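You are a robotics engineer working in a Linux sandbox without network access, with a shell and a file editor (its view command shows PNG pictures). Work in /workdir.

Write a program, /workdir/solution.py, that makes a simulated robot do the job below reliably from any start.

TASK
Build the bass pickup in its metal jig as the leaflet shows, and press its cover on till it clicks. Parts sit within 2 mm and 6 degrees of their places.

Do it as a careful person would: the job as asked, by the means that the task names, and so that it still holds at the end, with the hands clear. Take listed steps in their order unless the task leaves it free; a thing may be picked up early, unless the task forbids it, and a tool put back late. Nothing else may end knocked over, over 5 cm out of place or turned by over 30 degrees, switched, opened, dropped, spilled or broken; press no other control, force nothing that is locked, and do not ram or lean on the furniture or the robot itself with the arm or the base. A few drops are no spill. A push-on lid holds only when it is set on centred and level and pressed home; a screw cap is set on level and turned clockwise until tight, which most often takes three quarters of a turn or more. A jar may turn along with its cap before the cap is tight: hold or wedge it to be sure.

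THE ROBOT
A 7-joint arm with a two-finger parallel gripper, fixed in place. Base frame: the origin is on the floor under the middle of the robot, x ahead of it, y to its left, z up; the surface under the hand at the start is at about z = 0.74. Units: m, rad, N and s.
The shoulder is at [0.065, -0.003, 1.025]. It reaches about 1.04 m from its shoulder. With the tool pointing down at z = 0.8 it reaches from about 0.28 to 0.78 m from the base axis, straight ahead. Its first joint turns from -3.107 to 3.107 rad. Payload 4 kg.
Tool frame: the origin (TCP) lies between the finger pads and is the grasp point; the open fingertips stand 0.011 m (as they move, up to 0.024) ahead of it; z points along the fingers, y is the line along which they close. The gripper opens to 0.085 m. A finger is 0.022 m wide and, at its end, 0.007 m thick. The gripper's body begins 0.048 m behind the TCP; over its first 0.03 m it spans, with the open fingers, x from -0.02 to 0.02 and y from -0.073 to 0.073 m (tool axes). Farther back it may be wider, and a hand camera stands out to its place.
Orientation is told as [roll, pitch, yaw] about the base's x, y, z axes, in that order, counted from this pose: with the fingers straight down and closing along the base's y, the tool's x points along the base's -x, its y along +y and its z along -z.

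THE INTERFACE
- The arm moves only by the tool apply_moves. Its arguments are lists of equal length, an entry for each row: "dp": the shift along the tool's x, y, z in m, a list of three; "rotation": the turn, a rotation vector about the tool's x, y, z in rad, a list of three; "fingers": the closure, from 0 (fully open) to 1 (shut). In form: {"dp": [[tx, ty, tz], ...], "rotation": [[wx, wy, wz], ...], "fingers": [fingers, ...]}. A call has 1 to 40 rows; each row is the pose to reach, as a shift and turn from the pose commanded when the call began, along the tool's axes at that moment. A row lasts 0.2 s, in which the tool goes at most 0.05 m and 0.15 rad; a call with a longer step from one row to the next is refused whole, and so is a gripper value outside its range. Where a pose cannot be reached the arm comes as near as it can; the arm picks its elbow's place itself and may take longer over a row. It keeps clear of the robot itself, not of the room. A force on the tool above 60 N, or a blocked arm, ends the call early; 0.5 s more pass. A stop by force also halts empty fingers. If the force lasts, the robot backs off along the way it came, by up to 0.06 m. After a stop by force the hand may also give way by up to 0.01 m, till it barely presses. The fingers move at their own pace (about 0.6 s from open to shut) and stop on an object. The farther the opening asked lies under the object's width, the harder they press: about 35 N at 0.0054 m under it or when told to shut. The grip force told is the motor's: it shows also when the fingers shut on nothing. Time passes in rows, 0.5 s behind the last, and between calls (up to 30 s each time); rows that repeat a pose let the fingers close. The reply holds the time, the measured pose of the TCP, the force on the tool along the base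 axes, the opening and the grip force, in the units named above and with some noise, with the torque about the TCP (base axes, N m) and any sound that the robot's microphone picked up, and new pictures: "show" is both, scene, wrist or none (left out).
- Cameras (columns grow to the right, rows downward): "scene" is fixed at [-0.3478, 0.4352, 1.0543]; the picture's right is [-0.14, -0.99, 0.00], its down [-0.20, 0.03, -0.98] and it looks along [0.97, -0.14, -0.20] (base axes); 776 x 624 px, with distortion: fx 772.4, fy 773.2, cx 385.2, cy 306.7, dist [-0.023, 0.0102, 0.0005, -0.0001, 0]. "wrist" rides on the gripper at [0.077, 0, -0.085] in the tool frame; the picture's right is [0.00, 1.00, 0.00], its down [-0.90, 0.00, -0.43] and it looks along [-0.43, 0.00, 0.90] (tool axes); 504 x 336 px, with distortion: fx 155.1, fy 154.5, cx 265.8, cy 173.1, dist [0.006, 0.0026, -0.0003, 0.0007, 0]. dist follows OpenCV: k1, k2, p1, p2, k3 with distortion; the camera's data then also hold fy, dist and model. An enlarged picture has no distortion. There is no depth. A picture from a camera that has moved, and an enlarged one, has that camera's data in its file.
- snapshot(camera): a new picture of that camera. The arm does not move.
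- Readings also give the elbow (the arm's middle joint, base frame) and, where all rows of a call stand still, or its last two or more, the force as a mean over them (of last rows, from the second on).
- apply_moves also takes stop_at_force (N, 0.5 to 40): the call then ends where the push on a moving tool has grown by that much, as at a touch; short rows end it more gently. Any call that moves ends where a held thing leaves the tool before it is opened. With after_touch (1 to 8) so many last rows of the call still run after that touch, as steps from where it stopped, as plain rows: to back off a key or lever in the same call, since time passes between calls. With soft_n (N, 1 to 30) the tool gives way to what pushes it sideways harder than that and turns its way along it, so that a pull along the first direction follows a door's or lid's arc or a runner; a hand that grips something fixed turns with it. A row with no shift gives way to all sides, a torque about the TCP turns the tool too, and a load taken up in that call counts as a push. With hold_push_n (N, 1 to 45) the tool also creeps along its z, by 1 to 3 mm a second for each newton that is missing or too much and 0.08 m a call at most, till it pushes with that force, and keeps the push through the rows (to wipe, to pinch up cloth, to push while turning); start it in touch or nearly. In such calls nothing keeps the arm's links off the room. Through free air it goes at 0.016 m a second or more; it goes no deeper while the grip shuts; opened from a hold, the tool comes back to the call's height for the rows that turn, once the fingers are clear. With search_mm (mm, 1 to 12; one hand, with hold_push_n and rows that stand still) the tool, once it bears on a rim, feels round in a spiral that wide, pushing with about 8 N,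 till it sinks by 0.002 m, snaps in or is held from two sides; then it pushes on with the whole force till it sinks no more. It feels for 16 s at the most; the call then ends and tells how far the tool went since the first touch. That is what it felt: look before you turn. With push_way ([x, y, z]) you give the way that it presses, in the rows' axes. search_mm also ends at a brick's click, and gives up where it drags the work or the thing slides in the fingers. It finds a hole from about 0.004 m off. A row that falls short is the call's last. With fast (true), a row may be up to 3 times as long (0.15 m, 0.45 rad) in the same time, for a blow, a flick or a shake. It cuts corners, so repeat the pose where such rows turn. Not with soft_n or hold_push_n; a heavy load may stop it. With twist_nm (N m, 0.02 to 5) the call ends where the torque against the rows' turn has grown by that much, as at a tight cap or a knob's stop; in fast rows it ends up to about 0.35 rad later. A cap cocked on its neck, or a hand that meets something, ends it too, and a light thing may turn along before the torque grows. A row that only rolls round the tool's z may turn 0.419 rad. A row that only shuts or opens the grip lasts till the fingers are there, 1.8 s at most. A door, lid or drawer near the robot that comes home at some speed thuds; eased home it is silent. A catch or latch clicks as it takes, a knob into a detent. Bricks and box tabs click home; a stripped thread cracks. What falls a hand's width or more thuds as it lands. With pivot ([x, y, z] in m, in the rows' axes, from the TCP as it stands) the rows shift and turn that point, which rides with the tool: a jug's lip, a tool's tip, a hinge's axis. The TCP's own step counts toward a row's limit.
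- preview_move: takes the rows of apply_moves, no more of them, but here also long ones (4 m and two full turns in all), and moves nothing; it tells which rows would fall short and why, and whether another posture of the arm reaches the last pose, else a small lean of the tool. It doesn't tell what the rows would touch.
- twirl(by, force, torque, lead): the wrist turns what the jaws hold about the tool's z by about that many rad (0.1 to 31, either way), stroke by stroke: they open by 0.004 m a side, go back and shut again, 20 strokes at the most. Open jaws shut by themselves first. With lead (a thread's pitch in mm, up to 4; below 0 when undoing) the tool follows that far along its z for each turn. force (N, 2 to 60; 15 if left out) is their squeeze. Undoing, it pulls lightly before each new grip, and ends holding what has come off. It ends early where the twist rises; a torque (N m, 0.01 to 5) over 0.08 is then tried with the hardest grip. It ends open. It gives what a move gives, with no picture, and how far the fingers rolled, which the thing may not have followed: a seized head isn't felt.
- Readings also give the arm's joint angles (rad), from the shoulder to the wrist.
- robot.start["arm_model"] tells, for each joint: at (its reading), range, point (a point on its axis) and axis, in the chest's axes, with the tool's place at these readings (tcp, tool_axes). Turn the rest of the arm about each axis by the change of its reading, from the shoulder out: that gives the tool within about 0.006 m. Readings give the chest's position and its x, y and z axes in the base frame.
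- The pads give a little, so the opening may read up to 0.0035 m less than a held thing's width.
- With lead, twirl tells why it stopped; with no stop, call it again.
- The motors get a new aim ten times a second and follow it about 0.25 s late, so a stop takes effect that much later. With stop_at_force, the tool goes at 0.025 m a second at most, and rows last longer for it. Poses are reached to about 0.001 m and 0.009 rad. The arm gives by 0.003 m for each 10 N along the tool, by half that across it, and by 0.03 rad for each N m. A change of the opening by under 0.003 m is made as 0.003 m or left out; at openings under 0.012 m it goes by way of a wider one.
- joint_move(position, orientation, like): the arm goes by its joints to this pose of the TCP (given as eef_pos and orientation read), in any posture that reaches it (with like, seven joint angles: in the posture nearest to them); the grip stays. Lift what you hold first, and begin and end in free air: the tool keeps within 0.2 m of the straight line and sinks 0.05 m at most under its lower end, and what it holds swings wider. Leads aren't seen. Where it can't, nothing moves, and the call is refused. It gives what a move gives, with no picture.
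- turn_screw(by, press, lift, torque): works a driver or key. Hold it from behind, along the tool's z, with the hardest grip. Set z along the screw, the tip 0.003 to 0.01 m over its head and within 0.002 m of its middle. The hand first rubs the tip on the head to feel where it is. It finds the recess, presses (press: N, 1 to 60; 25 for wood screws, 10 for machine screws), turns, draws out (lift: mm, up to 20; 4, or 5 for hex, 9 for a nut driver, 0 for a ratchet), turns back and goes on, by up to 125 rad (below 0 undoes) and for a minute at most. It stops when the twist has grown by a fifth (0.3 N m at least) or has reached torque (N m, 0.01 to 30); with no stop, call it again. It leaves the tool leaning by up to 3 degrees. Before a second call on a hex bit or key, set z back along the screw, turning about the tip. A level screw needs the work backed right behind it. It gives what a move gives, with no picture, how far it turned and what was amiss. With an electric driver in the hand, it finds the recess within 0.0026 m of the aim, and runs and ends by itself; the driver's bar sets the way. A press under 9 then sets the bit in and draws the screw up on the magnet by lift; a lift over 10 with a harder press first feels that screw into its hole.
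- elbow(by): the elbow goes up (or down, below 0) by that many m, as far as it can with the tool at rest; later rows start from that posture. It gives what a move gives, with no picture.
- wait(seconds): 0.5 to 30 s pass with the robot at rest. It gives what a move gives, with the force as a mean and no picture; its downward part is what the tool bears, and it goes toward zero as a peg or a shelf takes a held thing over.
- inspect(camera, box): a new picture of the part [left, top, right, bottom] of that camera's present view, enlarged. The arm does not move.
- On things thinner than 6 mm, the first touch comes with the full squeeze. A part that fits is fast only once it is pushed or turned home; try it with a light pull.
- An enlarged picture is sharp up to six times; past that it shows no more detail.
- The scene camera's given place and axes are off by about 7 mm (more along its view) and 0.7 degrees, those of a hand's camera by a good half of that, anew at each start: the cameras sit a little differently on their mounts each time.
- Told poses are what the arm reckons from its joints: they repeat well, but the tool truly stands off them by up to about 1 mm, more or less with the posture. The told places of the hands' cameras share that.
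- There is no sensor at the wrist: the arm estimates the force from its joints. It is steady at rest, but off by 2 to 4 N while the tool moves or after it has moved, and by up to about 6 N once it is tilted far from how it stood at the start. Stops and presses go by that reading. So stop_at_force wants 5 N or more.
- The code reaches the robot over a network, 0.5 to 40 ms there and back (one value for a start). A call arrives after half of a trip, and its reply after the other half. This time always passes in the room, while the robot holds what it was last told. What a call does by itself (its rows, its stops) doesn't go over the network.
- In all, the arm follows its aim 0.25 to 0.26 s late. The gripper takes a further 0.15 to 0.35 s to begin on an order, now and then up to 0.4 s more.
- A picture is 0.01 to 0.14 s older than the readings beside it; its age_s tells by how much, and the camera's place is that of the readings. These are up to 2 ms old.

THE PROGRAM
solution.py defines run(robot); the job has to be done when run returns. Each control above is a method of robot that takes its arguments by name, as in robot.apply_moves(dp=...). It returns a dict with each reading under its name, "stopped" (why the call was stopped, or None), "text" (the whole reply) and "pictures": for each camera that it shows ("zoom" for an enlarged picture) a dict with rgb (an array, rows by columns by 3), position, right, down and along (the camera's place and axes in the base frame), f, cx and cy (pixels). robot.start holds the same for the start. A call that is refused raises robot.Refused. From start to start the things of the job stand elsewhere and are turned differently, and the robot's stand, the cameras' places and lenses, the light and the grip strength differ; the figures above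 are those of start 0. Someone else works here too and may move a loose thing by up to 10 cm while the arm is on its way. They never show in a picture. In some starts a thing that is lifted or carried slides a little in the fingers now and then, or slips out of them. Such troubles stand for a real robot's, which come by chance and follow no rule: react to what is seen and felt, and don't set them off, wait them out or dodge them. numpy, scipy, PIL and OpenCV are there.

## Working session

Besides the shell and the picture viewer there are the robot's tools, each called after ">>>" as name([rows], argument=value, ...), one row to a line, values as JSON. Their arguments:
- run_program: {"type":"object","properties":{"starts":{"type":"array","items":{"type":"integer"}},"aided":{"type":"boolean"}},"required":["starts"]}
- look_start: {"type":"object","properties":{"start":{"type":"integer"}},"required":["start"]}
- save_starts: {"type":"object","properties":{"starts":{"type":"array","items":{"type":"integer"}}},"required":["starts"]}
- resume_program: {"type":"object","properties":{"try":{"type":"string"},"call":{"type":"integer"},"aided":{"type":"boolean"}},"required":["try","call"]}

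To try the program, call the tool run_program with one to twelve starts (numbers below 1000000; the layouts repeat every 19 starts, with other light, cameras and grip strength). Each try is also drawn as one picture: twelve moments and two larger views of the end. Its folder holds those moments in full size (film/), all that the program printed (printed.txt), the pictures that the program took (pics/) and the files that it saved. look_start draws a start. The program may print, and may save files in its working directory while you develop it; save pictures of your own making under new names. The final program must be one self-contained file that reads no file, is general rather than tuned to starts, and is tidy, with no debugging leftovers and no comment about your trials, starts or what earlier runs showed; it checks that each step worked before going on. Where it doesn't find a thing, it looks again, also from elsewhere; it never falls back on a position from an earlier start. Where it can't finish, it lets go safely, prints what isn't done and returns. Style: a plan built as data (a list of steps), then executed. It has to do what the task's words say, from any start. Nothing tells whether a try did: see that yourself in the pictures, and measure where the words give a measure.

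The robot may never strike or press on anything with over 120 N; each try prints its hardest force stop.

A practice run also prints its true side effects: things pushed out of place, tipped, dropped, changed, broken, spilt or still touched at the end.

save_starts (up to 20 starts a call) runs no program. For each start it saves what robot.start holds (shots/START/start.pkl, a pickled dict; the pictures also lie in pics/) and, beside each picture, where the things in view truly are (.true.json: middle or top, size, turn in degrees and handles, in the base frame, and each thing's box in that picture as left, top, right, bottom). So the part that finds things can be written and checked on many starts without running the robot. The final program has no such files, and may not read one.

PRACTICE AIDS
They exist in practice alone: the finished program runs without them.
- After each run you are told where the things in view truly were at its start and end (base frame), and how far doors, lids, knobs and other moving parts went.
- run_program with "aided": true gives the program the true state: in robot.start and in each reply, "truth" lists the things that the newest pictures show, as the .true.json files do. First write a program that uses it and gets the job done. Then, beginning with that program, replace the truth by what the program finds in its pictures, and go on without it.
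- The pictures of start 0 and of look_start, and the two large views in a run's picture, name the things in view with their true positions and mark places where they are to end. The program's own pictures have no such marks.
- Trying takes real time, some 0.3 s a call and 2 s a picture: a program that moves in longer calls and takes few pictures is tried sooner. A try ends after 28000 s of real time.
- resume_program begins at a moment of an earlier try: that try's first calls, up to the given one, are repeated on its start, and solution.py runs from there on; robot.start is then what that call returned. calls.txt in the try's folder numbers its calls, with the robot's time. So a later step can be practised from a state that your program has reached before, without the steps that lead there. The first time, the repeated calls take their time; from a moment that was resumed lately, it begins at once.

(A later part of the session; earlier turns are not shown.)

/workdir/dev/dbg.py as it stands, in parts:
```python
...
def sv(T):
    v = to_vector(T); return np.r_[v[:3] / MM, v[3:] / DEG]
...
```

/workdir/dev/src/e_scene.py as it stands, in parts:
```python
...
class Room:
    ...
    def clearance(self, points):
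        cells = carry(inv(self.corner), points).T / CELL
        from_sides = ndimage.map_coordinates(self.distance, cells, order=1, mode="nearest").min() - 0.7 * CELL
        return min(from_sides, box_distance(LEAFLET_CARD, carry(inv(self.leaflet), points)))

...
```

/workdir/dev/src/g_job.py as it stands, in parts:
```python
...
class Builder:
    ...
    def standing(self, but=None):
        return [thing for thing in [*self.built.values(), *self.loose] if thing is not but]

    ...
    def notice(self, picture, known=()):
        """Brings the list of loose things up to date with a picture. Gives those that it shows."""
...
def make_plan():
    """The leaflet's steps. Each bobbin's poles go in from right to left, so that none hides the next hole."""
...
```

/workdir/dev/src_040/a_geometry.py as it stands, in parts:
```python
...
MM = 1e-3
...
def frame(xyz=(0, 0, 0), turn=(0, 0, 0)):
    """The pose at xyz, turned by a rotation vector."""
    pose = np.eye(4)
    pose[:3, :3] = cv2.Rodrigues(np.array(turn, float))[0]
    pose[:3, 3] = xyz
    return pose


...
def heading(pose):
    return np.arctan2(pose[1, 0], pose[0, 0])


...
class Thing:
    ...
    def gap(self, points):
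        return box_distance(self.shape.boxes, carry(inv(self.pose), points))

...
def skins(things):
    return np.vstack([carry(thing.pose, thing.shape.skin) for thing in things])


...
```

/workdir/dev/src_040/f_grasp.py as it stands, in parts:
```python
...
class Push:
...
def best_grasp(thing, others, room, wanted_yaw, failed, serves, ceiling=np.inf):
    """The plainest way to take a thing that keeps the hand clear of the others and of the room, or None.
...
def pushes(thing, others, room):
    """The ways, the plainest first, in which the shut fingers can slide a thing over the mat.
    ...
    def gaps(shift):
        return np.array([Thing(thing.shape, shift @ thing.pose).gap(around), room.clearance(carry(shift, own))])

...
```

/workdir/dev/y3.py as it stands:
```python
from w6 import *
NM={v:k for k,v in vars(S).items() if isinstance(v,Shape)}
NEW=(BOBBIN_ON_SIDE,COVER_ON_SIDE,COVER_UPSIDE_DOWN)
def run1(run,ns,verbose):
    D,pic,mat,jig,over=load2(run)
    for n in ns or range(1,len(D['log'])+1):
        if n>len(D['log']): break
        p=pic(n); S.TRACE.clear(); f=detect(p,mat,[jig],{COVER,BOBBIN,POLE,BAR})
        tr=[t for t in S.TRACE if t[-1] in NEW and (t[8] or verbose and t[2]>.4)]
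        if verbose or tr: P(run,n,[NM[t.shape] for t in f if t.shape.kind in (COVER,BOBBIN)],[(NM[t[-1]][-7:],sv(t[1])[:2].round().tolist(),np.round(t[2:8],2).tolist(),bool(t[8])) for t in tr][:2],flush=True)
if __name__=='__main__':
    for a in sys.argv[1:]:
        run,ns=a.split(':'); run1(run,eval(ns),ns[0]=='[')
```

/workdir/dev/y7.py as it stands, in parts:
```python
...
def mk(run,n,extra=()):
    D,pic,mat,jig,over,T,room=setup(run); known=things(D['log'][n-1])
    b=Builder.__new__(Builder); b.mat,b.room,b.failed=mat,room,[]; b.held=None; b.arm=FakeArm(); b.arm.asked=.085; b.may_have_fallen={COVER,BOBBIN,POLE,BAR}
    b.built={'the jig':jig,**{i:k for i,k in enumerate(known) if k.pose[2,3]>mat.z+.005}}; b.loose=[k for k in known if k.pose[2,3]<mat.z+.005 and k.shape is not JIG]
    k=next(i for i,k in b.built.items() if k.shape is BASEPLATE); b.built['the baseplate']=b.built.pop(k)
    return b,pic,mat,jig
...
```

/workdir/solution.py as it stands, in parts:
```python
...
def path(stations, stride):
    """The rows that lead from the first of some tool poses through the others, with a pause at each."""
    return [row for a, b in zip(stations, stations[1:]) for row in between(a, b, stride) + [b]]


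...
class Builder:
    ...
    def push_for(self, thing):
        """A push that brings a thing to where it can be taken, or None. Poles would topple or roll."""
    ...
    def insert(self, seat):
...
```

```bash
cd /workdir; cat dev/src/f_grasp.py; cat dev/src/c_arm.py
```

```text
# ---------------------------------------------------------------- choosing a grasp

CARRY_HEIGHT = 0.052
REGRASPING = 4              # the cost of a grasp in which a part cannot be set in
NOT_RIGHTING = 25           # the cost of a grasp in which a fallen part can be moved, but not set upright


@dataclass
class Grasp:
    thing: Thing
    tool: np.ndarray        # the tool's pose as the fingers shut
    shape: Shape            # the shape in which the thing is to be put down
    grip: np.ndarray        # that shape's pose in the tool's frame
    width: float
    opening: float
    cost: float
    square: bool            # whether the pads lie flat on the faces by which it goes into the jig


@dataclass
class Push:
    thing: Thing
    tool: np.ndarray        # the tool's pose as the push begins
    shift: np.ndarray
    opening: float = 0.0


@functools.cache
def ways_to_grasp(shape):
    """Every way for the hand to come at a shape, the plainest first: with its cost, and whether it can right it."""
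    yaws, rolls = (range(0, 360, 15), [0]) if shape is POLE else ((0, 180), range(-20, 21, 4))
    pitches = range(-40 if shape is shape.kind else -24, 57, 8)
    slides = (-0.75, 0, 0.75) if shape is POLE else (-1, -0.5, 0, 0.5, 1)
    ways = []
    for hold, yaw, slide, pitch, roll, spare in itertools.product(shape.holds, yaws, slides, pitches, rolls, (12, 6)):
        cost = (4 * (hold is not shape.holds[0]) + 2.5 * abs(slide) + abs(pitch) / 5 + abs(roll) / 2
                + 2 * (abs(pitch) > 8 or roll != 0) + (12 - spare) / 3)
        fingers = (frame((slide * hold.slide, 0, 0), (roll * DEG, 0, 0)) @ frame(turn=(0, pitch * DEG, 0))
                   @ rise(tip_reach(hold.width)) @ FINGERS_DOWN)
        fallen = shape is not shape.kind
        rights = fallen and roll == 0 and (inv(shape.righting) @ hold.pose @ fingers)[2, 2] < -np.cos(61 * DEG)
        ways.append((cost + NOT_RIGHTING * (fallen and not rights), hold, spin(yaw * DEG), fingers, spare * MM, rights))
    return sorted(ways, key=lambda way: way[0])


def fingertip_height(part, hold, tool, spare, around, table):
    """The cost of the best height for the fingers, and that height, counted from the tool pose; or None.

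    They must clear the table, other things and the part's other faces, and still get a bite of the pinched ones."""
    boxes = np.vstack([hand_boxes(hold.width + spare), finger_boxes(hold.width + 4 * MM)[:4]])
    tips = np.vstack([corners(tip) for tip in (*boxes[:2], *boxes[-4:-2])])
    lowest = table + 0.3 * MM - carry(tool, tips)[:, 2].min()
    heights = np.unique(np.maximum(lowest, np.arange(-4, 14) * MM))
    upward = part.pose[:3, 2] @ tool[:3, :3]
    faces = carry(inv(tool) @ part.pose @ hold.pose, hold.faces) - heights[:, None, None, None] * upward
    bites = np.minimum(11 * MM - abs(faces[..., 0]), tip_reach(hold.width) - faces[..., 2]).max(2).min(1)
    found, doubt = [], 2 * MM if part.middle[2] > table + 5 * MM else 0    # a perched part's height is less sure
    for height, bite in zip(heights[bites > 1.5 * MM][::-1], bites[bites > 1.5 * MM][::-1]):
        gap = hand_gap(boxes, part.above(height) @ tool, around)
        if gap < MM or hand_gap(boxes, part.above(height) @ tool, skins([part])) < 0.6 * MM:
            break
        bite -= doubt
        cost = (abs(height - max(0, lowest)) / 1.5 + max(0, 4 * MM - gap)
                + max(0, 4.5 * MM - bite) + 8 * max(0, 2.5 * MM - bite))
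        found.append((cost / MM, height))
    return min(found, default=None)


def can_stand(grip, width):
    """Whether a part that is held like this can be set flat on the mat without the hand's touching it."""
    points = hand_points(width)
    behind_tips = np.maximum(0, tip_reach(width) - points[:, 2])
    return (carry(inv(grip), points)[:, 2] > 0.8 * MM + 0.1 * behind_tips).all()


def best_grasp(thing, others, room, wanted_yaw, failed, serves, ceiling=np.inf):
    """The plainest way to take a thing that keeps the hand clear of the others and of the room, or None.

    Tool poses like those that have failed are shunned, and so are grasps that do not serve to set the part in.
    A fallen part is best taken so that it can be set upright."""
    around = skins(others)
    around = around[norm(around - thing.pose[:3, 3], axis=1) < 0.2]
    best = None
    for cost, hold, turn, fingers, spare, rights in ways_to_grasp(thing.shape):
        if cost >= ceiling:
            break
        part = Thing(thing.shape, thing.pose @ turn)
        tool = part.pose @ hold.pose @ fingers
        if not (reachable(tool, ROLL_LIMIT - 0.15) and reachable(rise(CARRY_HEIGHT + 0.004) @ tool, ROLL_LIMIT - 0.15)):
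            continue
        cost += 0.4 * abs(posture(tool)[5] - wanted_yaw) + 4 * (not reachable(tool, ROLL_LIMIT - 0.4))
        cost += 6 * sum(apart(tool, other) < 0.015 and norm(to_vector(inv(other) @ tool)[3:]) < 0.3 for other in failed)
        found = cost < ceiling and fingertip_height(part, hold, tool, spare, around, room.table)
        if not found:
            continue
        tool = part.above(found[1]) @ tool
        body = hand_points(hold.width + spare)
        leeway = min(room.leeway(rise(height) @ tool, body) for height in (0, CARRY_HEIGHT / 2, CARRY_HEIGHT))
        cost += found[0] + max(0, 0.018 - leeway) / 0.004
        shape, grip = part.shape, inv(tool) @ part.pose
        square = shape is shape.kind and hold is shape.holds[0] and abs(grip[1, 2]) < 0.01
        if rights and can_stand(grip @ shape.righting, hold.width):
            shape, grip = shape.kind, grip @ shape.righting
        elif rights:
            cost += NOT_RIGHTING
        if leeway > MM and cost < ceiling:
            grasp = Grasp(thing, tool, shape, grip, hold.width, hold.width + spare, cost, square)
            grasp.cost += REGRASPING * (square and not serves(grasp))
            if grasp.cost < ceiling:
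                best, ceiling = grasp, grasp.cost
    return best


def pushes(thing, others, room):
    """The ways, the plainest first, in which the shut fingers can slide a thing over the mat.

    It may slide along what it is next to, but no nearer to that."""
    around, own = skins(others), skins([thing])

    def gaps(shift):
        return np.array([Thing(thing.shape, shift @ thing.pose).gap(around), room.clearance(carry(shift, own))])

    least_gaps = np.minimum(5 * MM, gaps(frame()) - MM)
    leans, yaws = np.array([(0, 20, 30, 40), (180, 90, -90, 0)]) * DEG
    bearings = np.array([90, -90, 0, 180, 8, -8, 172, -172]) * DEG
    for length, lean, bearing, yaw in itertools.product((0.04, 0.07, 0.1), leans, bearings, yaws):
        way = thing.pose @ spin(bearing)
        shifts = [frame(share * length * way[:3, 0]) for share in np.linspace(0, 1, 6)]
        if not all((gaps(shift) > least_gaps).all() for shift in shifts[1:]):
            continue
        tool = fingertips_on(way @ frame((0, 0, 1.5 * MM + 0.012 * np.sin(lean)), (0, lean, 0)) @ spin(yaw))
        behind = (frame(-back * way[:3, 0]) @ tool for back in np.arange(0.01, 0.1, MM))
        tool = next((tool for tool in behind if hand_gap(hand_boxes(0), tool, own) > 3 * MM), None)
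        if tool is None:
            continue
        tools = [shift @ tool for shift in shifts] + [rise(CARRY_HEIGHT) @ tool, rise(CARRY_HEIGHT) @ shifts[-1] @ tool]
        if all(reachable(tool, ROLL_LIMIT - 0.15) and room.leeway(tool, hand_points(0)) > MM
               and hand_gap(hand_boxes(0), tool, around) > 3 * MM for tool in tools):
            yield Push(thing, tool, shifts[-1])

# ---------------------------------------------------------------- the arm

SHOULDER = np.array([0.06, 0.0, 1.025])
UPPER_ARM, FOREARM, WRIST_BEHIND_TCP = 0.4208, 0.3143, 0.3095
REACH = 0.72
ROLL_LIMIT = 2.9
ELBOW_UP = (0.3, 0.0, 1.6, 0.0, 1.25)       # the second to sixth joints in the working posture


def posture(tool):
    """A tool pose as place, lean and yaw; the yaw is counted as the last joint would wind to it."""
    axis = np.cross([0, 0, -1.0], tool[:3, 2])
    lean = axis / np.sinc(slant(tool) / np.pi)
    yaw = heading(frame(turn=-lean) @ tool @ FINGERS_DOWN)
    return np.r_[tool[:3, 3], lean[:2], neutral_yaw(tool) + wrap(yaw - neutral_yaw(tool))]


def from_posture(p):
    return frame(p[:3], (p[3], p[4], 0)) @ spin(p[5]) @ FINGERS_DOWN


def wrist_centre(tool):
    return carry(tool, (0, 0, -WRIST_BEHIND_TCP))


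def neutral_yaw(tool):
    """The yaw at which the last joint is in the middle of its range, with the tool at this place."""
    x, y, _ = wrist_centre(tool) - SHOULDER
    return np.arctan2(y, x) - np.pi


def forearm(tool):
    """The forearm's pose: from the elbow, z to the wrist, y across the plane in which the arm bends.

    Left to itself, the arm keeps its shoulder, its elbow and the tool's axis in one plane."""
    span = min(norm(wrist_centre(tool) - SHOULDER), REACH)
    out = (wrist_centre(tool) - SHOULDER) / norm(wrist_centre(tool) - SHOULDER)
    down = tool[:3, 2] - (tool[:3, 2] @ out) * out
    down /= norm(down)
    dip = np.arccos(min(1.0, (span ** 2 + FOREARM ** 2 - UPPER_ARM ** 2) / (2 * span * FOREARM)))
    z, x = np.cos(dip) * out + np.sin(dip) * down, np.cos(dip) * down - np.sin(dip) * out
    return np.vstack([np.c_[x, np.cross(z, x), z, wrist_centre(tool) - FOREARM * z], [0, 0, 0, 1]])


def reachable(tool, roll_limit=ROLL_LIMIT):
    """Whether the arm gets to a tool pose with none of its wrist's joints at an end."""
    if not 0.25 < norm(wrist_centre(tool) - SHOULDER) < REACH or slant(tool) > 64 * DEG or tool[2, 2] > 0:
        return False
    wrist = forearm(tool)[:3, :3].T @ tool[:3, :3]
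    yaw = posture(tool)[5] - neutral_yaw(tool)
    roll = yaw + wrap(np.arctan2(wrist[1, 0], -wrist[1, 1]) - yaw)
    return wrist[2, 2] > np.cos(1.97) and max(abs(yaw), abs(roll)) < roll_limit


def within_reach(tool):
    """The tool at the same place, leaning outward as far as the arm needs to get there."""
    x, y, _ = tool[:3, 3] - SHOULDER
    for lean in np.arange(0, 46, 2) * DEG:
        leaning = frame(tool[:3, 3], lean * np.array([y, -x, 0]) / np.hypot(x, y)) @ frame(-tool[:3, 3]) @ tool
        if norm(wrist_centre(leaning) - SHOULDER) < REACH - 0.004:
            break
    return leaning


def at_height(tool, z):
    return rise(z - tool[2, 3]) @ tool


def between(start, end, stride, turn=0.12):
    """Evenly spaced tool poses from one to another, without the first."""
    a, b = posture(start), posture(end)
    count = int(max(norm((b - a)[:3]) / stride, (norm((b - a)[3:5]) + abs((b - a)[5])) / turn)) + 1
    return [from_posture(a + (b - a) * (i + 1) / count) for i in range(count)]


def path(stations, stride):
    """The rows that lead from the first of some tool poses through the others, with a pause at each."""
    return [row for a, b in zip(stations, stations[1:]) for row in between(a, b, stride) + [b]]


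class Arm:
    """Moves the hand and takes pictures with its camera."""

    def __init__(self, robot):
        self.robot = robot
        self.asked = FULL_OPENING               # the opening that the fingers go to in every move
        self.heard = []
        self.take_readings(robot.start)
        self.aim = self.pose                    # the commanded pose, from which a call's rows count
        self.lens = robot.start["pictures"]["wrist"]
        self.mount = inv(self.pose) @ told_pose(self.lens)

    def take_readings(self, reply):
        turn = Rotation.from_euler("xyz", reply["orientation"]).as_rotvec()
        self.pose = frame(reply["eef_pos"], turn) @ FINGERS_DOWN
        self.opening = max(reply["width"], 0.0)
        self.force = np.array(reply["wrist_force"])
        self.joints, self.stopped = reply["joint angles"], reply["stopped"]
        if "heard" in reply:
            self.heard.append(str(reply["heard"]))

    def send(self, rows, in_touch=False, **options):
        """Goes through tool poses, one to a row, till the last one or a stop."""
        for first in range(0, len(rows), 40):
            batch = rows[first:first + 40]
            moves = np.array([to_vector(inv(self.aim) @ row) for row in batch])
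            reply = self.robot.apply_moves(dp=moves[:, :3].tolist(), rotation=moves[:, 3:].tolist(),
                                           fingers=[1 - float(self.asked) / FULL_OPENING] * len(moves), **options)
            self.take_readings(reply)
            lag = to_vector(inv(batch[-1]) @ self.pose)
            strayed = not in_touch and (norm(lag[:3]) > 2.5 * MM or norm(lag[3:]) > DEG)
            if self.stopped or strayed or "now the measured one" in reply["text"]:
                self.aim = self.pose
                return
            self.aim = batch[-1] if in_touch else batch[-1] @ to_pose(lag / 5)

    def move(self, *stations, stride=0.025, **options):
        self.send(path([self.aim, *stations], stride), **options)

    def unwind(self, toward):
        """Takes up the working posture, half way to a place that has room for it.

        First the hand turns so that the last joint leaves the end of its range, whichever end that is."""
        shift, roll = toward - self.aim[:3, 3], self.joints[6]
        self.send([frame(share * shift) @ self.aim @ spin(share * roll) for share in np.linspace(0, 0.5, 16)])
        if self.stopped:
            raise Trouble(f"the arm does not get away from where it stands ({self.stopped})")
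        neutral, turn = neutral_yaw(self.aim), Rotation.from_matrix((self.aim @ FINGERS_DOWN)[:3, :3])
        like = np.array([neutral + np.pi, *ELBOW_UP, posture(self.aim)[5] - neutral])
        self.take_readings(self.robot.joint_move(position=self.aim[:3, 3].tolist(),
                                                 orientation=turn.as_euler("xyz").tolist(), like=like.tolist()))
        self.aim = self.pose

    def keep_elbow_up(self):
        if abs(self.joints[2]) > 0.5:
            self.take_readings(self.robot.elbow(by=0.4))
            self.aim = self.pose

    def feel_for_hole(self):
        self.send([self.aim] * 3, hold_push_n=8, search_mm=3)
        self.aim = self.pose

    def set_opening(self, opening):
        self.asked = min(opening, FULL_OPENING)
        self.send([self.aim] * 3, in_touch=True)

    def look(self, points=None):
        """A picture that just takes in the points, or else the whole view."""
        full = np.array(self.lens["rgb"].shape[1::-1], float)
        low, high = np.zeros(2), full
        if points is not None:
            seen = carry(inv(self.pose @ self.mount), points)
            pixels = self.lens["f"] * seen[:, :2] / np.maximum(seen[:, 2:], 0.01) + [self.lens["cx"], self.lens["cy"]]
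            low, high = np.clip(pixels.min(0), 0, full), np.clip(pixels.max(0), 0, full)
        size = full * np.clip(((high - low + 6) / full).max(), 1 / 6, 1)
        corner = np.clip((low + high - size) / 2, 0, full - size)
        reply = self.robot.inspect(camera="wrist", box=[int(edge) for edge in (*corner, *(corner + size))])
        return Picture(reply["pictures"]["zoom"], self)
```

```bash
cd /workdir; cat dev/z1.py; time python3 dev/z1.py 031_start40:224:BOBBIN 2>&1 | tail -40; cat dev/x_chaos.py; cat dev/x_push.py; cat dev/x_tumble.py
```

```text
from y7 import *
run,n,kind=sys.argv[1].split(':'); n=int(n); kind=getattr(S,kind)
b,pic,mat,jig=mk(run,n); b.seat=make_plan()[-3 if kind is COVER else 4].arguments[0]
part=find_perched([pic(n-2),pic(n-1),pic(n)],mat,kind,b.standing()) if len(sys.argv)>2 else None
for k in (n-2,n-1,n): b.notice(pic(k),[part] if part else [])
for t in [part] if part else b.loose:
    if t.shape.kind is kind:
        t0=time.time(); oth=b.standing(but=t)
        P(run,NM[t.shape],sv(inv(jig.pose)@t.pose).round(1),'gap',round(t.gap(skins(oth))*1e3,1),'room',round(b.room.clearance(skins([t]))*1e3,1),show(t,b.grasp_for(t),mat),round(time.time()-t0))
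        P('  near',[(k.shape.name[:4],sv(inv(jig.pose)@k.pose)[:2].round().tolist()) for k in oth if t.gap(skins([k]))<.07])
        if not part:
            ps=list(pushes(t,oth,b.room)); P('  pushes',len(ps),{tuple(sv(inv(jig.pose)@p.shift@jig.pose)[:2].round()) for p in ps},round(time.time()-t0))
031_start40 BOBBIN [ 32.4 -62.2   0.7   0.    0.  178.8] gap 5.9 room 185.4 NONE 20
  near [('jig', [0.0, 0.0]), ('ferr', [0.0, -0.0]), ('bobb', [1.0, 11.0]), ('base', [0.0, 0.0]), ('pole', [155.0, -60.0])]
  pushes 10 {(np.float64(-40.0), np.float64(1.0))} 28

# ---- practice only: lets parts go on purpose while they are carried
_go = Builder.go; _ST = dict(rng=None, done={})
def _chaos_go(self, *stations, **options):
    arm = self.arm
    if self.held and not options and self.seat:
        if _ST['rng'] is None: _ST['rng'] = np.random.default_rng(int(abs(self.jig.pose[0, 3]) * 1e8))
        rng = _ST['rng']; rows = path([arm.aim, *stations], 0.025)
        to_jig = apart(rows[-1] @ self.held.grip, self.jig.pose) < 0.04
        if self.seat.name not in _ST['done'] and to_jig and 3 < len(rows) < 40:
            _ST['done'][self.seat.name] = 1
            if rng.random() < (_CHAOS[0] if self.held.shape is POLE else _CHAOS[1]):
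                near = [i for i, r in enumerate(rows) if apart(r @ self.held.grip, self.jig.pose) < 0.12]
                k = int(rng.choice(near if rng.random() < _CHAOS[2] else range(len(rows)))); k = max(0, k - 2)
                rows = (rows + [rows[-1]] * 4)[:k + 4]
                moves = np.array([to_vector(inv(arm.aim) @ r) for r in rows]); w = 1 - min(.085, self.held.width + .008) / .085
                arm.take_readings(arm.robot.apply_moves(dp=moves[:, :3].tolist(), rotation=moves[:, 3:].tolist(), fingers=[1] * k + [w] * 4))
                arm.aim = arm.pose; arm.stopped = 'left the tool'; arm.asked = 0
                dbg('CHAOS', self.seat.name, sv(inv(self.jig.pose) @ self.in_hand().pose)); self.mind_grip()
    _go(self, *stations, **options)
Builder.go = _chaos_go
_CHAOS = (0.2, 0.85, 0.7)

# ---- practice only: every large part is pushed once before it is taken
_gf = Builder.grasp_for; _sl = Builder.slide; _PUSHED = set()
def _forced(self, thing, without=None, ceiling=np.inf):
    if thing.shape.kind is not POLE and thing.shape is self.seat.shape and self.seat.name not in _PUSHED and not self.held and self.push_for(thing): return None
    return _gf(self, thing, without, ceiling)
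def _slide(self, push):
    _PUSHED.add(self.seat.name); _sl(self, push)
Builder.grasp_for = _forced; Builder.slide = _slide

# ---- practice only: tumbles the bobbins and the cover on purpose, several times each; no poles
_ins = Builder.insert; _ST = dict(rng=None, done={})
def _tumble(self, seat):
    arm = self.arm
    if _ST['rng'] is None: _ST['rng'] = np.random.default_rng(int(abs(self.jig.pose[0, 3]) * 1e8))
    rng = _ST['rng']; n = _ST['done'].get(seat.name, 0)
    if n < {'the front bobbin': 3, 'the cover': 4}.get(seat.name, 0):
        _ST['done'][seat.name] = n + 1
        goal = seat.on(self.built[seat.guide].pose); rolled = n % 2 == 0
        for _ in range(200):
            if rolled: part = self.jig.pose @ frame((rng.uniform(-.05, .05), rng.choice([-1, 1]) * rng.uniform(.075, .11), .06), (rng.choice([-1, 1]) * rng.uniform(45, 58) * DEG, 0, 0))
            else: part = self.jig.pose @ frame((rng.uniform(-.01, .01), rng.uniform(-.03, .03), .052), (0, 0, rng.uniform(-.15, .15)))
            tool = part @ inv(self.held.grip)
            if self.leeway([tool, self.lifted(tool)]) > .015 and Thing(self.held.shape, part @ frame((0, 0, -.03))).gap(skins(self.loose)) > .02: break
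        self.travel(tool); self.go(self.lifted(tool))
        dbg('CHAOS', seat.name, sv(inv(self.jig.pose) @ self.in_hand().pose))
        arm.set_opening(self.held.width + .03); arm.stopped = 'left the tool'; self.mind_grip()
    _ins(self, seat)
Builder.insert = _tumble
_mp = make_plan
def make_plan():
    plan = [s for s in _mp() if 'pole' not in s.says]
    for s in plan[1:]: s.tries = 14
    return plan
real	0m36.534s
user	0m40.192s
sys	0m0.293s
```

```bash
cd /workdir; cat > dev/z2.py <<'E'
from y7 import *
run,n,kind=sys.argv[1].split(':'); n=int(n); kind=getattr(S,kind)
b,pic,mat,jig=mk(run,n); b.seat=make_plan()[4].arguments[0]
for k in (n-2,n-1,n): b.notice(pic(k),[])
t=[t for t in b.loose if t.shape.kind is kind][0]
oth=b.standing(but=t); around=skins(oth)
P('jig size',jig.shape.size, 'bobbin',t.shape.size)
for d in range(-100,101,10):
    m=Thing(t.shape,jig.pose@frame((d*MM,0,0))@inv(jig.pose)@t.pose)
    g=best_grasp(m,oth,b.room,heading(jig.pose),[],b.serves,15) if abs(d)>=30 and d%20==0 else 'skip'
    P(d,'gap',round(m.gap(around)*1e3,1),'room',round(b.room.clearance(skins([m]))*1e3,1), g if g in (None,'skip') else round(g.cost,1))
m=Thing(t.shape,jig.pose@frame((-40*MM,0,0))@inv(jig.pose)@t.pose)
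ps=list(pushes(m,oth,b.room)); P('  pushes',len(ps),{tuple(sv(inv(jig.pose)@p.shift@jig.pose)[:2].round().tolist()) for p in ps})
E
time python3 dev/z2.py 031_start40:224:BOBBIN 2>&1 | tail -40
```

```text
jig size [0.14 0.09 0.02] bobbin [0.08 0.02 0.01]
-100 gap -1.6 room 178.1 4.5
-90 gap 6.3 room 178.8 skip
-80 gap 6.1 room 179.6 None
-70 gap 5.9 room 180.3 skip
-60 gap 5.9 room 181.0 None
-50 gap 5.8 room 181.7 skip
-40 gap 5.9 room 182.5 None
-30 gap 5.8 room 183.2 skip
-20 gap 5.9 room 183.9 skip
-10 gap 5.8 room 184.6 skip
0 gap 5.9 room 185.4 skip
10 gap 5.9 room 186.1 skip
20 gap 5.8 room 186.8 skip
30 gap 5.9 room 187.6 skip
40 gap 4.1 room 188.3 2.5
50 gap -5.1 room 189.0 skip
60 gap -5.9 room 189.7 0.0
70 gap -5.9 room 190.5 skip
80 gap -5.9 room 191.2 1.3
90 gap -5.9 room 191.9 skip
100 gap -5.9 room 192.7 None
  pushes 19 {(-40.0, 1.0), (70.0, -1.0), (40.0, -1.0)}
real	0m54.394s
user	0m57.752s
sys	0m0.272s
```

```bash
cd /workdir; python3 - <<'E'
import sys; sys.path.insert(0,'dev'); from ed import *
sub('f_grasp.py', "least_gaps = np.minimum(5 * MM, gaps(frame()) - MM)", "least_gaps = np.minimum([3 * MM, 5 * MM], gaps(frame()) - MM)")
E
dev/build.sh; cat >> dev/z1.py <<'E'
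            p=b.push_for(t); P('  chosen',p and sv(inv(jig.pose)@p.shift@jig.pose)[:2].round())
E
time python3 dev/z1.py 031_start40:224:BOBBIN 2>&1 | tail; dev/build.sh final; awk 'length>120' solution.py | wc -l; grep -n -i -E 'dbg|truth|_LOG|open\(|pickle|start [0-9]|trial' solution.py; wc -l solution.py; python3 -m pyflakes solution.py 2>&1 | head
```

```text
031_start40 BOBBIN [ 32.4 -62.2   0.7   0.    0.  178.8] gap 5.9 room 185.4 NONE 22
  near [('jig', [0.0, 0.0]), ('ferr', [0.0, -0.0]), ('bobb', [1.0, 11.0]), ('base', [0.0, 0.0]), ('pole', [155.0, -60.0])]
  pushes 25 {(np.float64(-70.0), np.float64(1.0)), (np.float64(-40.0), np.float64(1.0)), (np.float64(40.0), np.float64(-1.0))} 36
  chosen [40. -1.]
0
1794 solution.py
python3.13: No module named pyflakes
real	1m17.485s
user	1m21.132s
sys	0m0.233s
```

```bash
cd /workdir; cat dev/src/a_geometry.py
```

```text
"""Builds a bass pickup in its jig, in the leaflet's order, and presses the cover on till it clicks.

The wrist camera surveys the mat and is calibrated on the jig. Parts are found by fitting their edges
to its pictures. Each one is picked up, measured in the fingers, lined up with what is already in the
jig, set in under a force limit and checked before the next one. Lengths are in metres, except for the
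drawings of the parts and of the hand, which are in millimetres.
"""
import functools
import itertools
from dataclasses import dataclass

import cv2
import numpy as np
from numpy.linalg import inv, norm
from scipy import ndimage
from scipy.spatial.transform import Rotation

MM = 1e-3
DEG = np.pi / 180
SIDES = (1, -1)


class Trouble(Exception):
    """Something did not go as it should."""


# ---------------------------------------------------------------- poses and boxes

def frame(xyz=(0, 0, 0), turn=(0, 0, 0)):
    """The pose at xyz, turned by a rotation vector."""
    pose = np.eye(4)
    pose[:3, :3] = cv2.Rodrigues(np.array(turn, float))[0]
    pose[:3, 3] = xyz
    return pose


def spin(yaw):
    return frame(turn=(0, 0, yaw))


def rise(height):
    return frame((0, 0, height))


def to_pose(vector):
    return frame(vector[:3], vector[3:6])


def to_vector(pose):
    return np.r_[pose[:3, 3], Rotation.from_matrix(pose[:3, :3]).as_rotvec()]


def carry(pose, points):
    return np.asarray(points) @ pose[:3, :3].T + pose[:3, 3]


def carry_edges(pose, edges):
    return np.c_[carry(pose, edges[:, :3]), edges[:, 3:] @ pose[:3, :3].T]


def wrap(angle):
    return (angle + np.pi) % (2 * np.pi) - np.pi


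def heading(pose):
    return np.arctan2(pose[1, 0], pose[0, 0])


def slant(pose):
    """The angle between a pose's z axis and the vertical."""
    return np.arccos(min(1.0, abs(pose[2, 2])))


def apart(a, b):
    """The horizontal distance between two poses."""
    return norm(a[:2, 3] - b[:2, 3])


def box(x, y, z):
    """A box as its lowest and highest corner, from three spans in mm."""
    return np.sort(np.array([x, y, z], float), axis=1).T * MM


def corners(bounds):
    return np.array(list(itertools.product(*np.transpose(bounds))))


def skin(boxes, spacing):
    """Points all over the faces of some boxes."""
    points = []
    for low, high in boxes:
        ticks = [np.linspace(a, b, int((b - a) / spacing) + 2) for a, b in zip(low, high)]
        grid = np.stack(np.meshgrid(*ticks), -1).reshape(-1, 3)
        points.append(grid[(np.isclose(grid, low) | np.isclose(grid, high)).any(1)])
    return np.vstack(points)


def box_distance(boxes, points):
    """The least distance from some points to some boxes; below zero where one is inside."""
    beyond = np.maximum(boxes[:, None, 0] - points, points - boxes[:, None, 1])
    return (norm(np.maximum(beyond, 0), axis=2) + np.minimum(beyond.max(2), 0)).min(initial=1.0)


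def screened(boxes, eye, points):
    """For each point, whether one of the boxes stands between it and the eye."""
    rays = points - eye + 1e-12
    cuts = (boxes[:, :, None] - eye) / rays
    enter, leave = cuts.min(1).max(2), cuts.max(1).min(2)
    return ((enter < leave) & (enter > 0) & (enter < 0.995)).any(0)


def least_squares(residuals, size, rounds=2):
    """Gauss-Newton from zero; residuals(x) gives the residuals and their weights."""
    x = np.zeros(size)
    for _ in range(rounds):
        error, weight = residuals(x)
        slope = np.array([residuals(x + 1e-6 * axis)[0] - error for axis in np.eye(size)]).T / 1e-6
        x = x - np.linalg.solve(slope.T @ (slope * weight[:, None]), slope.T @ (weight * error))
    return x


# ---------------------------------------------------------------- drawings of the parts
# A part's origin is the middle of its foot and its x axis runs along it. An edge is a row of
# points, each with the edge's direction there.

def line(a, b, count):
    a, b = np.array(a, float), np.array(b, float)
    along = (np.arange(count)[:, None] + 0.5) / count
    return np.c_[(a + along * (b - a)) * MM, np.tile((b - a) / norm(b - a), (count, 1))]


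def arc(x, y, z, radius, count, start=0, end=360):
    angle = (start + (np.arange(count) + 0.5) / count * (end - start)) * DEG
    cos, sin = np.cos(angle), np.sin(angle)
    return np.c_[np.c_[x + radius * cos, y + radius * sin, z + 0 * cos] * MM, -sin, cos, 0 * cos]


def rectangle(x, y, z, half_x, half_y, count_x, count_y, corner=0.7):
    a, b = half_x - corner, half_y - corner
    return np.vstack([line((x + s * a, y + s * half_y, z), (x - s * a, y + s * half_y, z), count_x) for s in SIDES]
                     + [line((x + s * half_x, y - s * b, z), (x + s * half_x, y + s * b, z), count_y) for s in SIDES])


class Hold:
    """A way to pinch a part: two faces this far apart, this long and spanning some heights, and how high
    the fingertips best stand on them. The faces may lie off the part's middle, and across it."""

    def __init__(self, width, length, heights, tips, middle=(0, 0), turn=0):
        self.width, self.slide = width * MM, max(length / 2 - 11, 8) * MM
        self.pose = frame(np.r_[middle, tips] * MM, (0, 0, turn * DEG))
        faces = [box((-length / 2, length / 2), (y, y), np.subtract(heights, tips)) for y in (-width / 2, width / 2)]
        self.faces = np.array([np.unique(skin([face], 1.5 * MM), axis=0) for face in faces])


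class Shape:
    """A kind of thing: its size, its edges (the outline first), the boxes that make it up, and its holds.

    Gleams are streaks of light that help to find it, but not to measure it.
    A part that has fallen over is a shape of its own. It names the upright kind, and the pose within
    itself that has to be set flat on the mat for it to be upright again, or to tip over into that pose."""

    def __init__(self, name, size, edges, boxes=None, holds=(), gleams=(), kind=None, righting=None):
        edges = list(edges)
        self.name, self.holds, self.kind, self.righting = name, holds, kind or self, righting
        self.size = np.array(size) * MM
        self.outline, self.edges, self.pattern = edges[0], np.vstack(edges), np.vstack([*edges, *gleams])
        self.bounds = box((-size[0] / 2, size[0] / 2), (-size[1] / 2, size[1] / 2), (0, size[2]))
        self.boxes = np.array(boxes or [self.bounds])
        self.skin = skin(self.boxes, 4 * MM)


COLUMNS = (-28.5, -9.5, 9.5, 28.5)
ROW = 11.1
JIG_TOP = 17.9
RAIL_TOP = 23.0


def jig_edges():
    yield rectangle(0, 0, 16.8, 69.71, 44.81, 30, 20, 3)
    for i, j in itertools.product(SIDES, SIDES):
        yield arc(i * 60.89, j * 35.94, 18.8, 3.99, 12)
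        yield line((i * 17.24, j * 26.4, RAIL_TOP), (i * 17.24, j * 29.8, RAIL_TOP), 3)
        for x, y in ((45.55, 25.44), (51.03, 30.79)):
            yield line((i * x, 0, RAIL_TOP), (i * x, j * (y - 1), RAIL_TOP), 8)
            yield line((i * 18.2, j * y, RAIL_TOP), (i * (x - 1), j * y, RAIL_TOP), 10)


def baseplate_edges():
    yield rectangle(0, 0, 2, 45, 24.75, 20, 12, 8)
    for s in SIDES:
        yield rectangle(0, s * 19.64, 10, 35, 2.28, 16, 2)
        yield rectangle(s * 32.07, 0, 5.9, 1.47, 4.98, 2, 8)
        for x in (-19, 0, 19):
            yield rectangle(x, s * 7.74, 5.9, 2.96, 1.78, 5, 2)


def bobbin_edges():
    yield np.vstack([line((s * 31.2, s * 10.7, 12), (-s * 31.2, s * 10.7, 12), 24) for s in SIDES]
                    + [arc(s * 31.2, 0, 12, 10.7, 16, -90 * s, 180 - 90 * s) for s in SIDES])
    for x, radius, count in [(38, 1.8, 8), (-38, 1.8, 8)] + [(x, 4.91, 20) for x in COLUMNS]:
        yield arc(x, 0, 12, radius, count)


def ridge(half_x, half_y, z, end_x, end_z):
    """The outline of a long face whose ends curve down."""
    return np.vstack([line((s * half_x, s * half_y, z), (-s * half_x, s * half_y, z), 24) for s in SIDES]
                     + [line((s * end_x, s * (1 - half_y), end_z), (s * end_x, s * (half_y - 1), end_z), 7)
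                        for s in SIDES])


def tipping(pivot, roll, pitch, landing):
    """The pose that a part tips into once it is tilted, by some degrees, on its edge through a pivot."""
    return frame(np.array(pivot) * MM, (roll * DEG, pitch * DEG, 0)) @ frame(np.r_[landing, 0] * MM)


JIG = Shape("jig", (140, 90, RAIL_TOP), jig_edges(),
            [box((-70, 70), (-45, 45), (0, 16.8)), box((-68, 68), (-43, 43), (16, JIG_TOP))]
            + [box((i * 45.6, i * 51), (-30.8, 30.8), (JIG_TOP, RAIL_TOP)) for i in SIDES]
            + [box((i * 17.3, i * 51), (j * 25.5, j * 30.8), (JIG_TOP, RAIL_TOP)) for i in SIDES for j in SIDES])
BLOCK = Shape("pole block", (150, 73, 16),
              [rectangle(0, 0, 16, 75.1, 36.4, 40, 20, 2)]
              + [arc(2 * x, s * 19, 16, 5, 12) for x in COLUMNS for s in SIDES])
BASEPLATE = Shape("baseplate", (90, 49.5, 22), baseplate_edges(),
                  [box((-44, 44), (-24.5, 24.5), (0, 2)), box((-33.5, 33.5), (-9.5, 9.5), (2, 5.9))]
                  + [box((-35, 35), (s * 17.4, s * 21.9), (2, 10)) for s in SIDES]
                  + [box((i * 36.5, i * 39.5), (j * 9.6, j * 12.6), (2, 22)) for i in SIDES for j in SIDES],
                  [Hold(43.8, 70, (2, 10), 4)] + [Hold(4.5, 70, (2, 10), 6.5, (0, s * 19.64)) for s in SIDES]
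                  + [Hold(25.2, 1, (2, 22), 11.5, (s * 38, 0)) for s in SIDES])
BAR = Shape("ferrite bar", (59.3, 10.7, 8), [rectangle(0, 0, 8, 29.62, 5.36, 30, 10)],
            holds=[Hold(10.7, 59.3, (0, 8), 3), Hold(59.3, 3, (0, 7.5), 2, turn=90)])
BOBBIN = Shape("bobbin", (83.8, 21.4, 12), bobbin_edges(),
               [box((-34, 34), (-10.7, 10.7), (0, 12)), box((-41.9, 41.9), (-6, 6), (0, 12))],
               [Hold(21.4, 62.4, (0, 12), 6)])
POLE = Shape("pole piece", (9.5, 9.5, 22), [arc(0, 0, 21.5, 4.3, 24)], holds=[Hold(9.5, 0, (0, 21), 12)])
COVER = Shape("cover", (89.7, 49.4, 22),
              [rectangle(0, 0, 22, 44.85, 24.7, 24, 12, 8)]
              + [arc(x, s * ROW, 22, 5.28, 16) for x in COLUMNS for s in SIDES],
              [box((-44.85, 44.85), (-18, 18), (0, 22)), box((-38, 38), (-24.7, 24.7), (0, 22))],
              [Hold(49.4, 72, (0, 22), 10)])
BAR_ON_SIDE = Shape("ferrite bar", (59.3, 8, 10.7), [rectangle(0, 0, 10.7, 29.62, 4, 30, 8)],
                    holds=[Hold(59.3, 2, (0, 10), 3, turn=90), Hold(8, 59.3, (0, 10.7), 4)],
                    kind=BAR, righting=tipping((0, -4, 0), -60, 0, (0, -5)))
BOBBIN_ON_SIDE = Shape("bobbin", (83.8, 12, 21.4), [ridge(31, 4.5, 20.6, 40.5, 15)],
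                       holds=[Hold(12, 62.4, (8, 21.4), 13)],
                       kind=BOBBIN, righting=tipping((0, -6, 0), -42, 0, (0, -10.7)))
COVER_ON_SIDE = Shape("cover", (89.7, 22, 49.4), [ridge(38, 11, 49.4, 43.8, 46)],
                      holds=[Hold(22, 72, (47.5, 49.4), 40)],
                      kind=COVER, righting=tipping((0, -11, 0), -42, 0, (0, -24.7)))
COVER_UPSIDE_DOWN = Shape("cover", (89.7, 49.4, 22),
                          [COVER.outline, rectangle(0, 0, 22, 42.85, 22.7, 24, 12, 8)]
                          + [arc(x, s * ROW, 2, 5.28, 12) for x in COLUMNS for s in SIDES],
                          list(COVER.boxes), COVER.holds,
                          kind=COVER, righting=tipping((-44.85, 0, 22), 0, 114, (-44.85, 0)))
LYING_POLE = Shape("pole piece", (22, 9.5, 9.5), [rectangle(0, 0, 7, 10.7, 3.6, 16, 8)],
                   holds=[Hold(9.5, 20, (4.75, 4.75), 0.5), Hold(22, 2, (1, 8), 2, turn=90)],
                   gleams=[line((-9, y, 7.5), (9, y, 7.5), 10) for y in (-1.8, 0, 1.8)],
                   kind=POLE, righting=tipping((-11, 0, 4.75), 0, 90, (0, 0)))

# A pole seen from close by, from its -x side. Over the mat it mirrors the green, and only its top stands out.
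POLE_TOP = np.vstack([arc(0, 0, 21.03, 4.8, 24, 90, 270), arc(0, 0, 22, 3.83, 14, -55, 55)])
POLE_IN_HAND = np.vstack([arc(0, 0, 22, 3.83, 40), arc(0, 0, 21.03, 4.8, 14, 100, 260),
                          arc(0, 0, 0.3, 4.75, 14, 125, 235)])


@dataclass(eq=False)
class Thing:
    shape: Shape
    pose: np.ndarray

    def corners(self, margin=0.0):
        return carry(self.pose, corners(self.shape.bounds + [[-margin, -margin, 0], [margin, margin, 0]]))

    def gap(self, points):
        return box_distance(self.shape.boxes, carry(inv(self.pose), points))

    def above(self, height):
        """The shift by some height along the thing's own z axis."""
        return frame(height * self.pose[:3, 2])

    @property
    def top(self):
        return self.pose @ rise(self.shape.size[2])

    @property
    def middle(self):
        return carry(self.pose, (0, 0, 2 * MM))


def skins(things):
    return np.vstack([carry(thing.pose, thing.shape.skin) for thing in things])


# ---------------------------------------------------------------- drawing of the hand

FULL_OPENING = 0.085
FINGERS_DOWN = np.diag([-1.0, 1.0, -1.0, 1.0])


def tip_reach(opening):
    """How far the fingertips stand ahead of the TCP; they swing forward as they shut."""
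    return np.sqrt(0.0575 ** 2 - (opening / 2 - 0.0055) ** 2) - 0.033


def fingertips_on(place):
    """The tool pose at which the shut fingertips just touch a place from above."""
    return place @ rise(tip_reach(0)) @ FINGERS_DOWN


def finger_boxes(opening):
    """Both fingers in steps, from the fingertips back to the knuckles."""
    pad, tip = opening / 2 / MM, tip_reach(opening) / MM
    knuckle = 63 + pad / 4
    steps = ((11, pad + 7, tip - 6, tip), (11, pad + 13, tip - 38, tip - 6), (20, pad + 31, tip - 62, tip - 38),
             (20, (pad + 33 + knuckle) / 2, tip - 78, tip - 62), (20, knuckle, -110, tip - 78))
    return np.array([box((-x, x), (s * pad, s * y), z) for x, y, *z in steps for s in SIDES])


@functools.lru_cache(256)
def hand_boxes(opening):
    """The fingers, the palm, the wrist and the camera."""
    return np.vstack([finger_boxes(opening),
                      [box((-20, 20), (-40, 40), (-110, -48)), box((-38, 38), (-38, 38), (-110, -68)),
                       box((-46, 46), (-46, 46), (-300, -110)),
                       box((-58, 100), (-17, 17), (-115, -72)), box((0, 80), (-46, 46), (-160, -135))]])


@functools.cache
def hand_skin(opening_cm):
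    return skin(hand_boxes(opening_cm / 100), 0.014)


def hand_points(opening):
    return hand_skin(round(opening * 100 + 0.3))


def hand_gap(boxes, tool, points):
    """The least distance from the hand's boxes to some points."""
    near = carry(inv(tool), points)
    by_fingers = (abs(near) < [0.026, 0.09, 0.06]).all(1) & (near[:, 2] < 0.032)
    return box_distance(boxes, near[by_fingers | (near[:, 2] < -0.06)])
```

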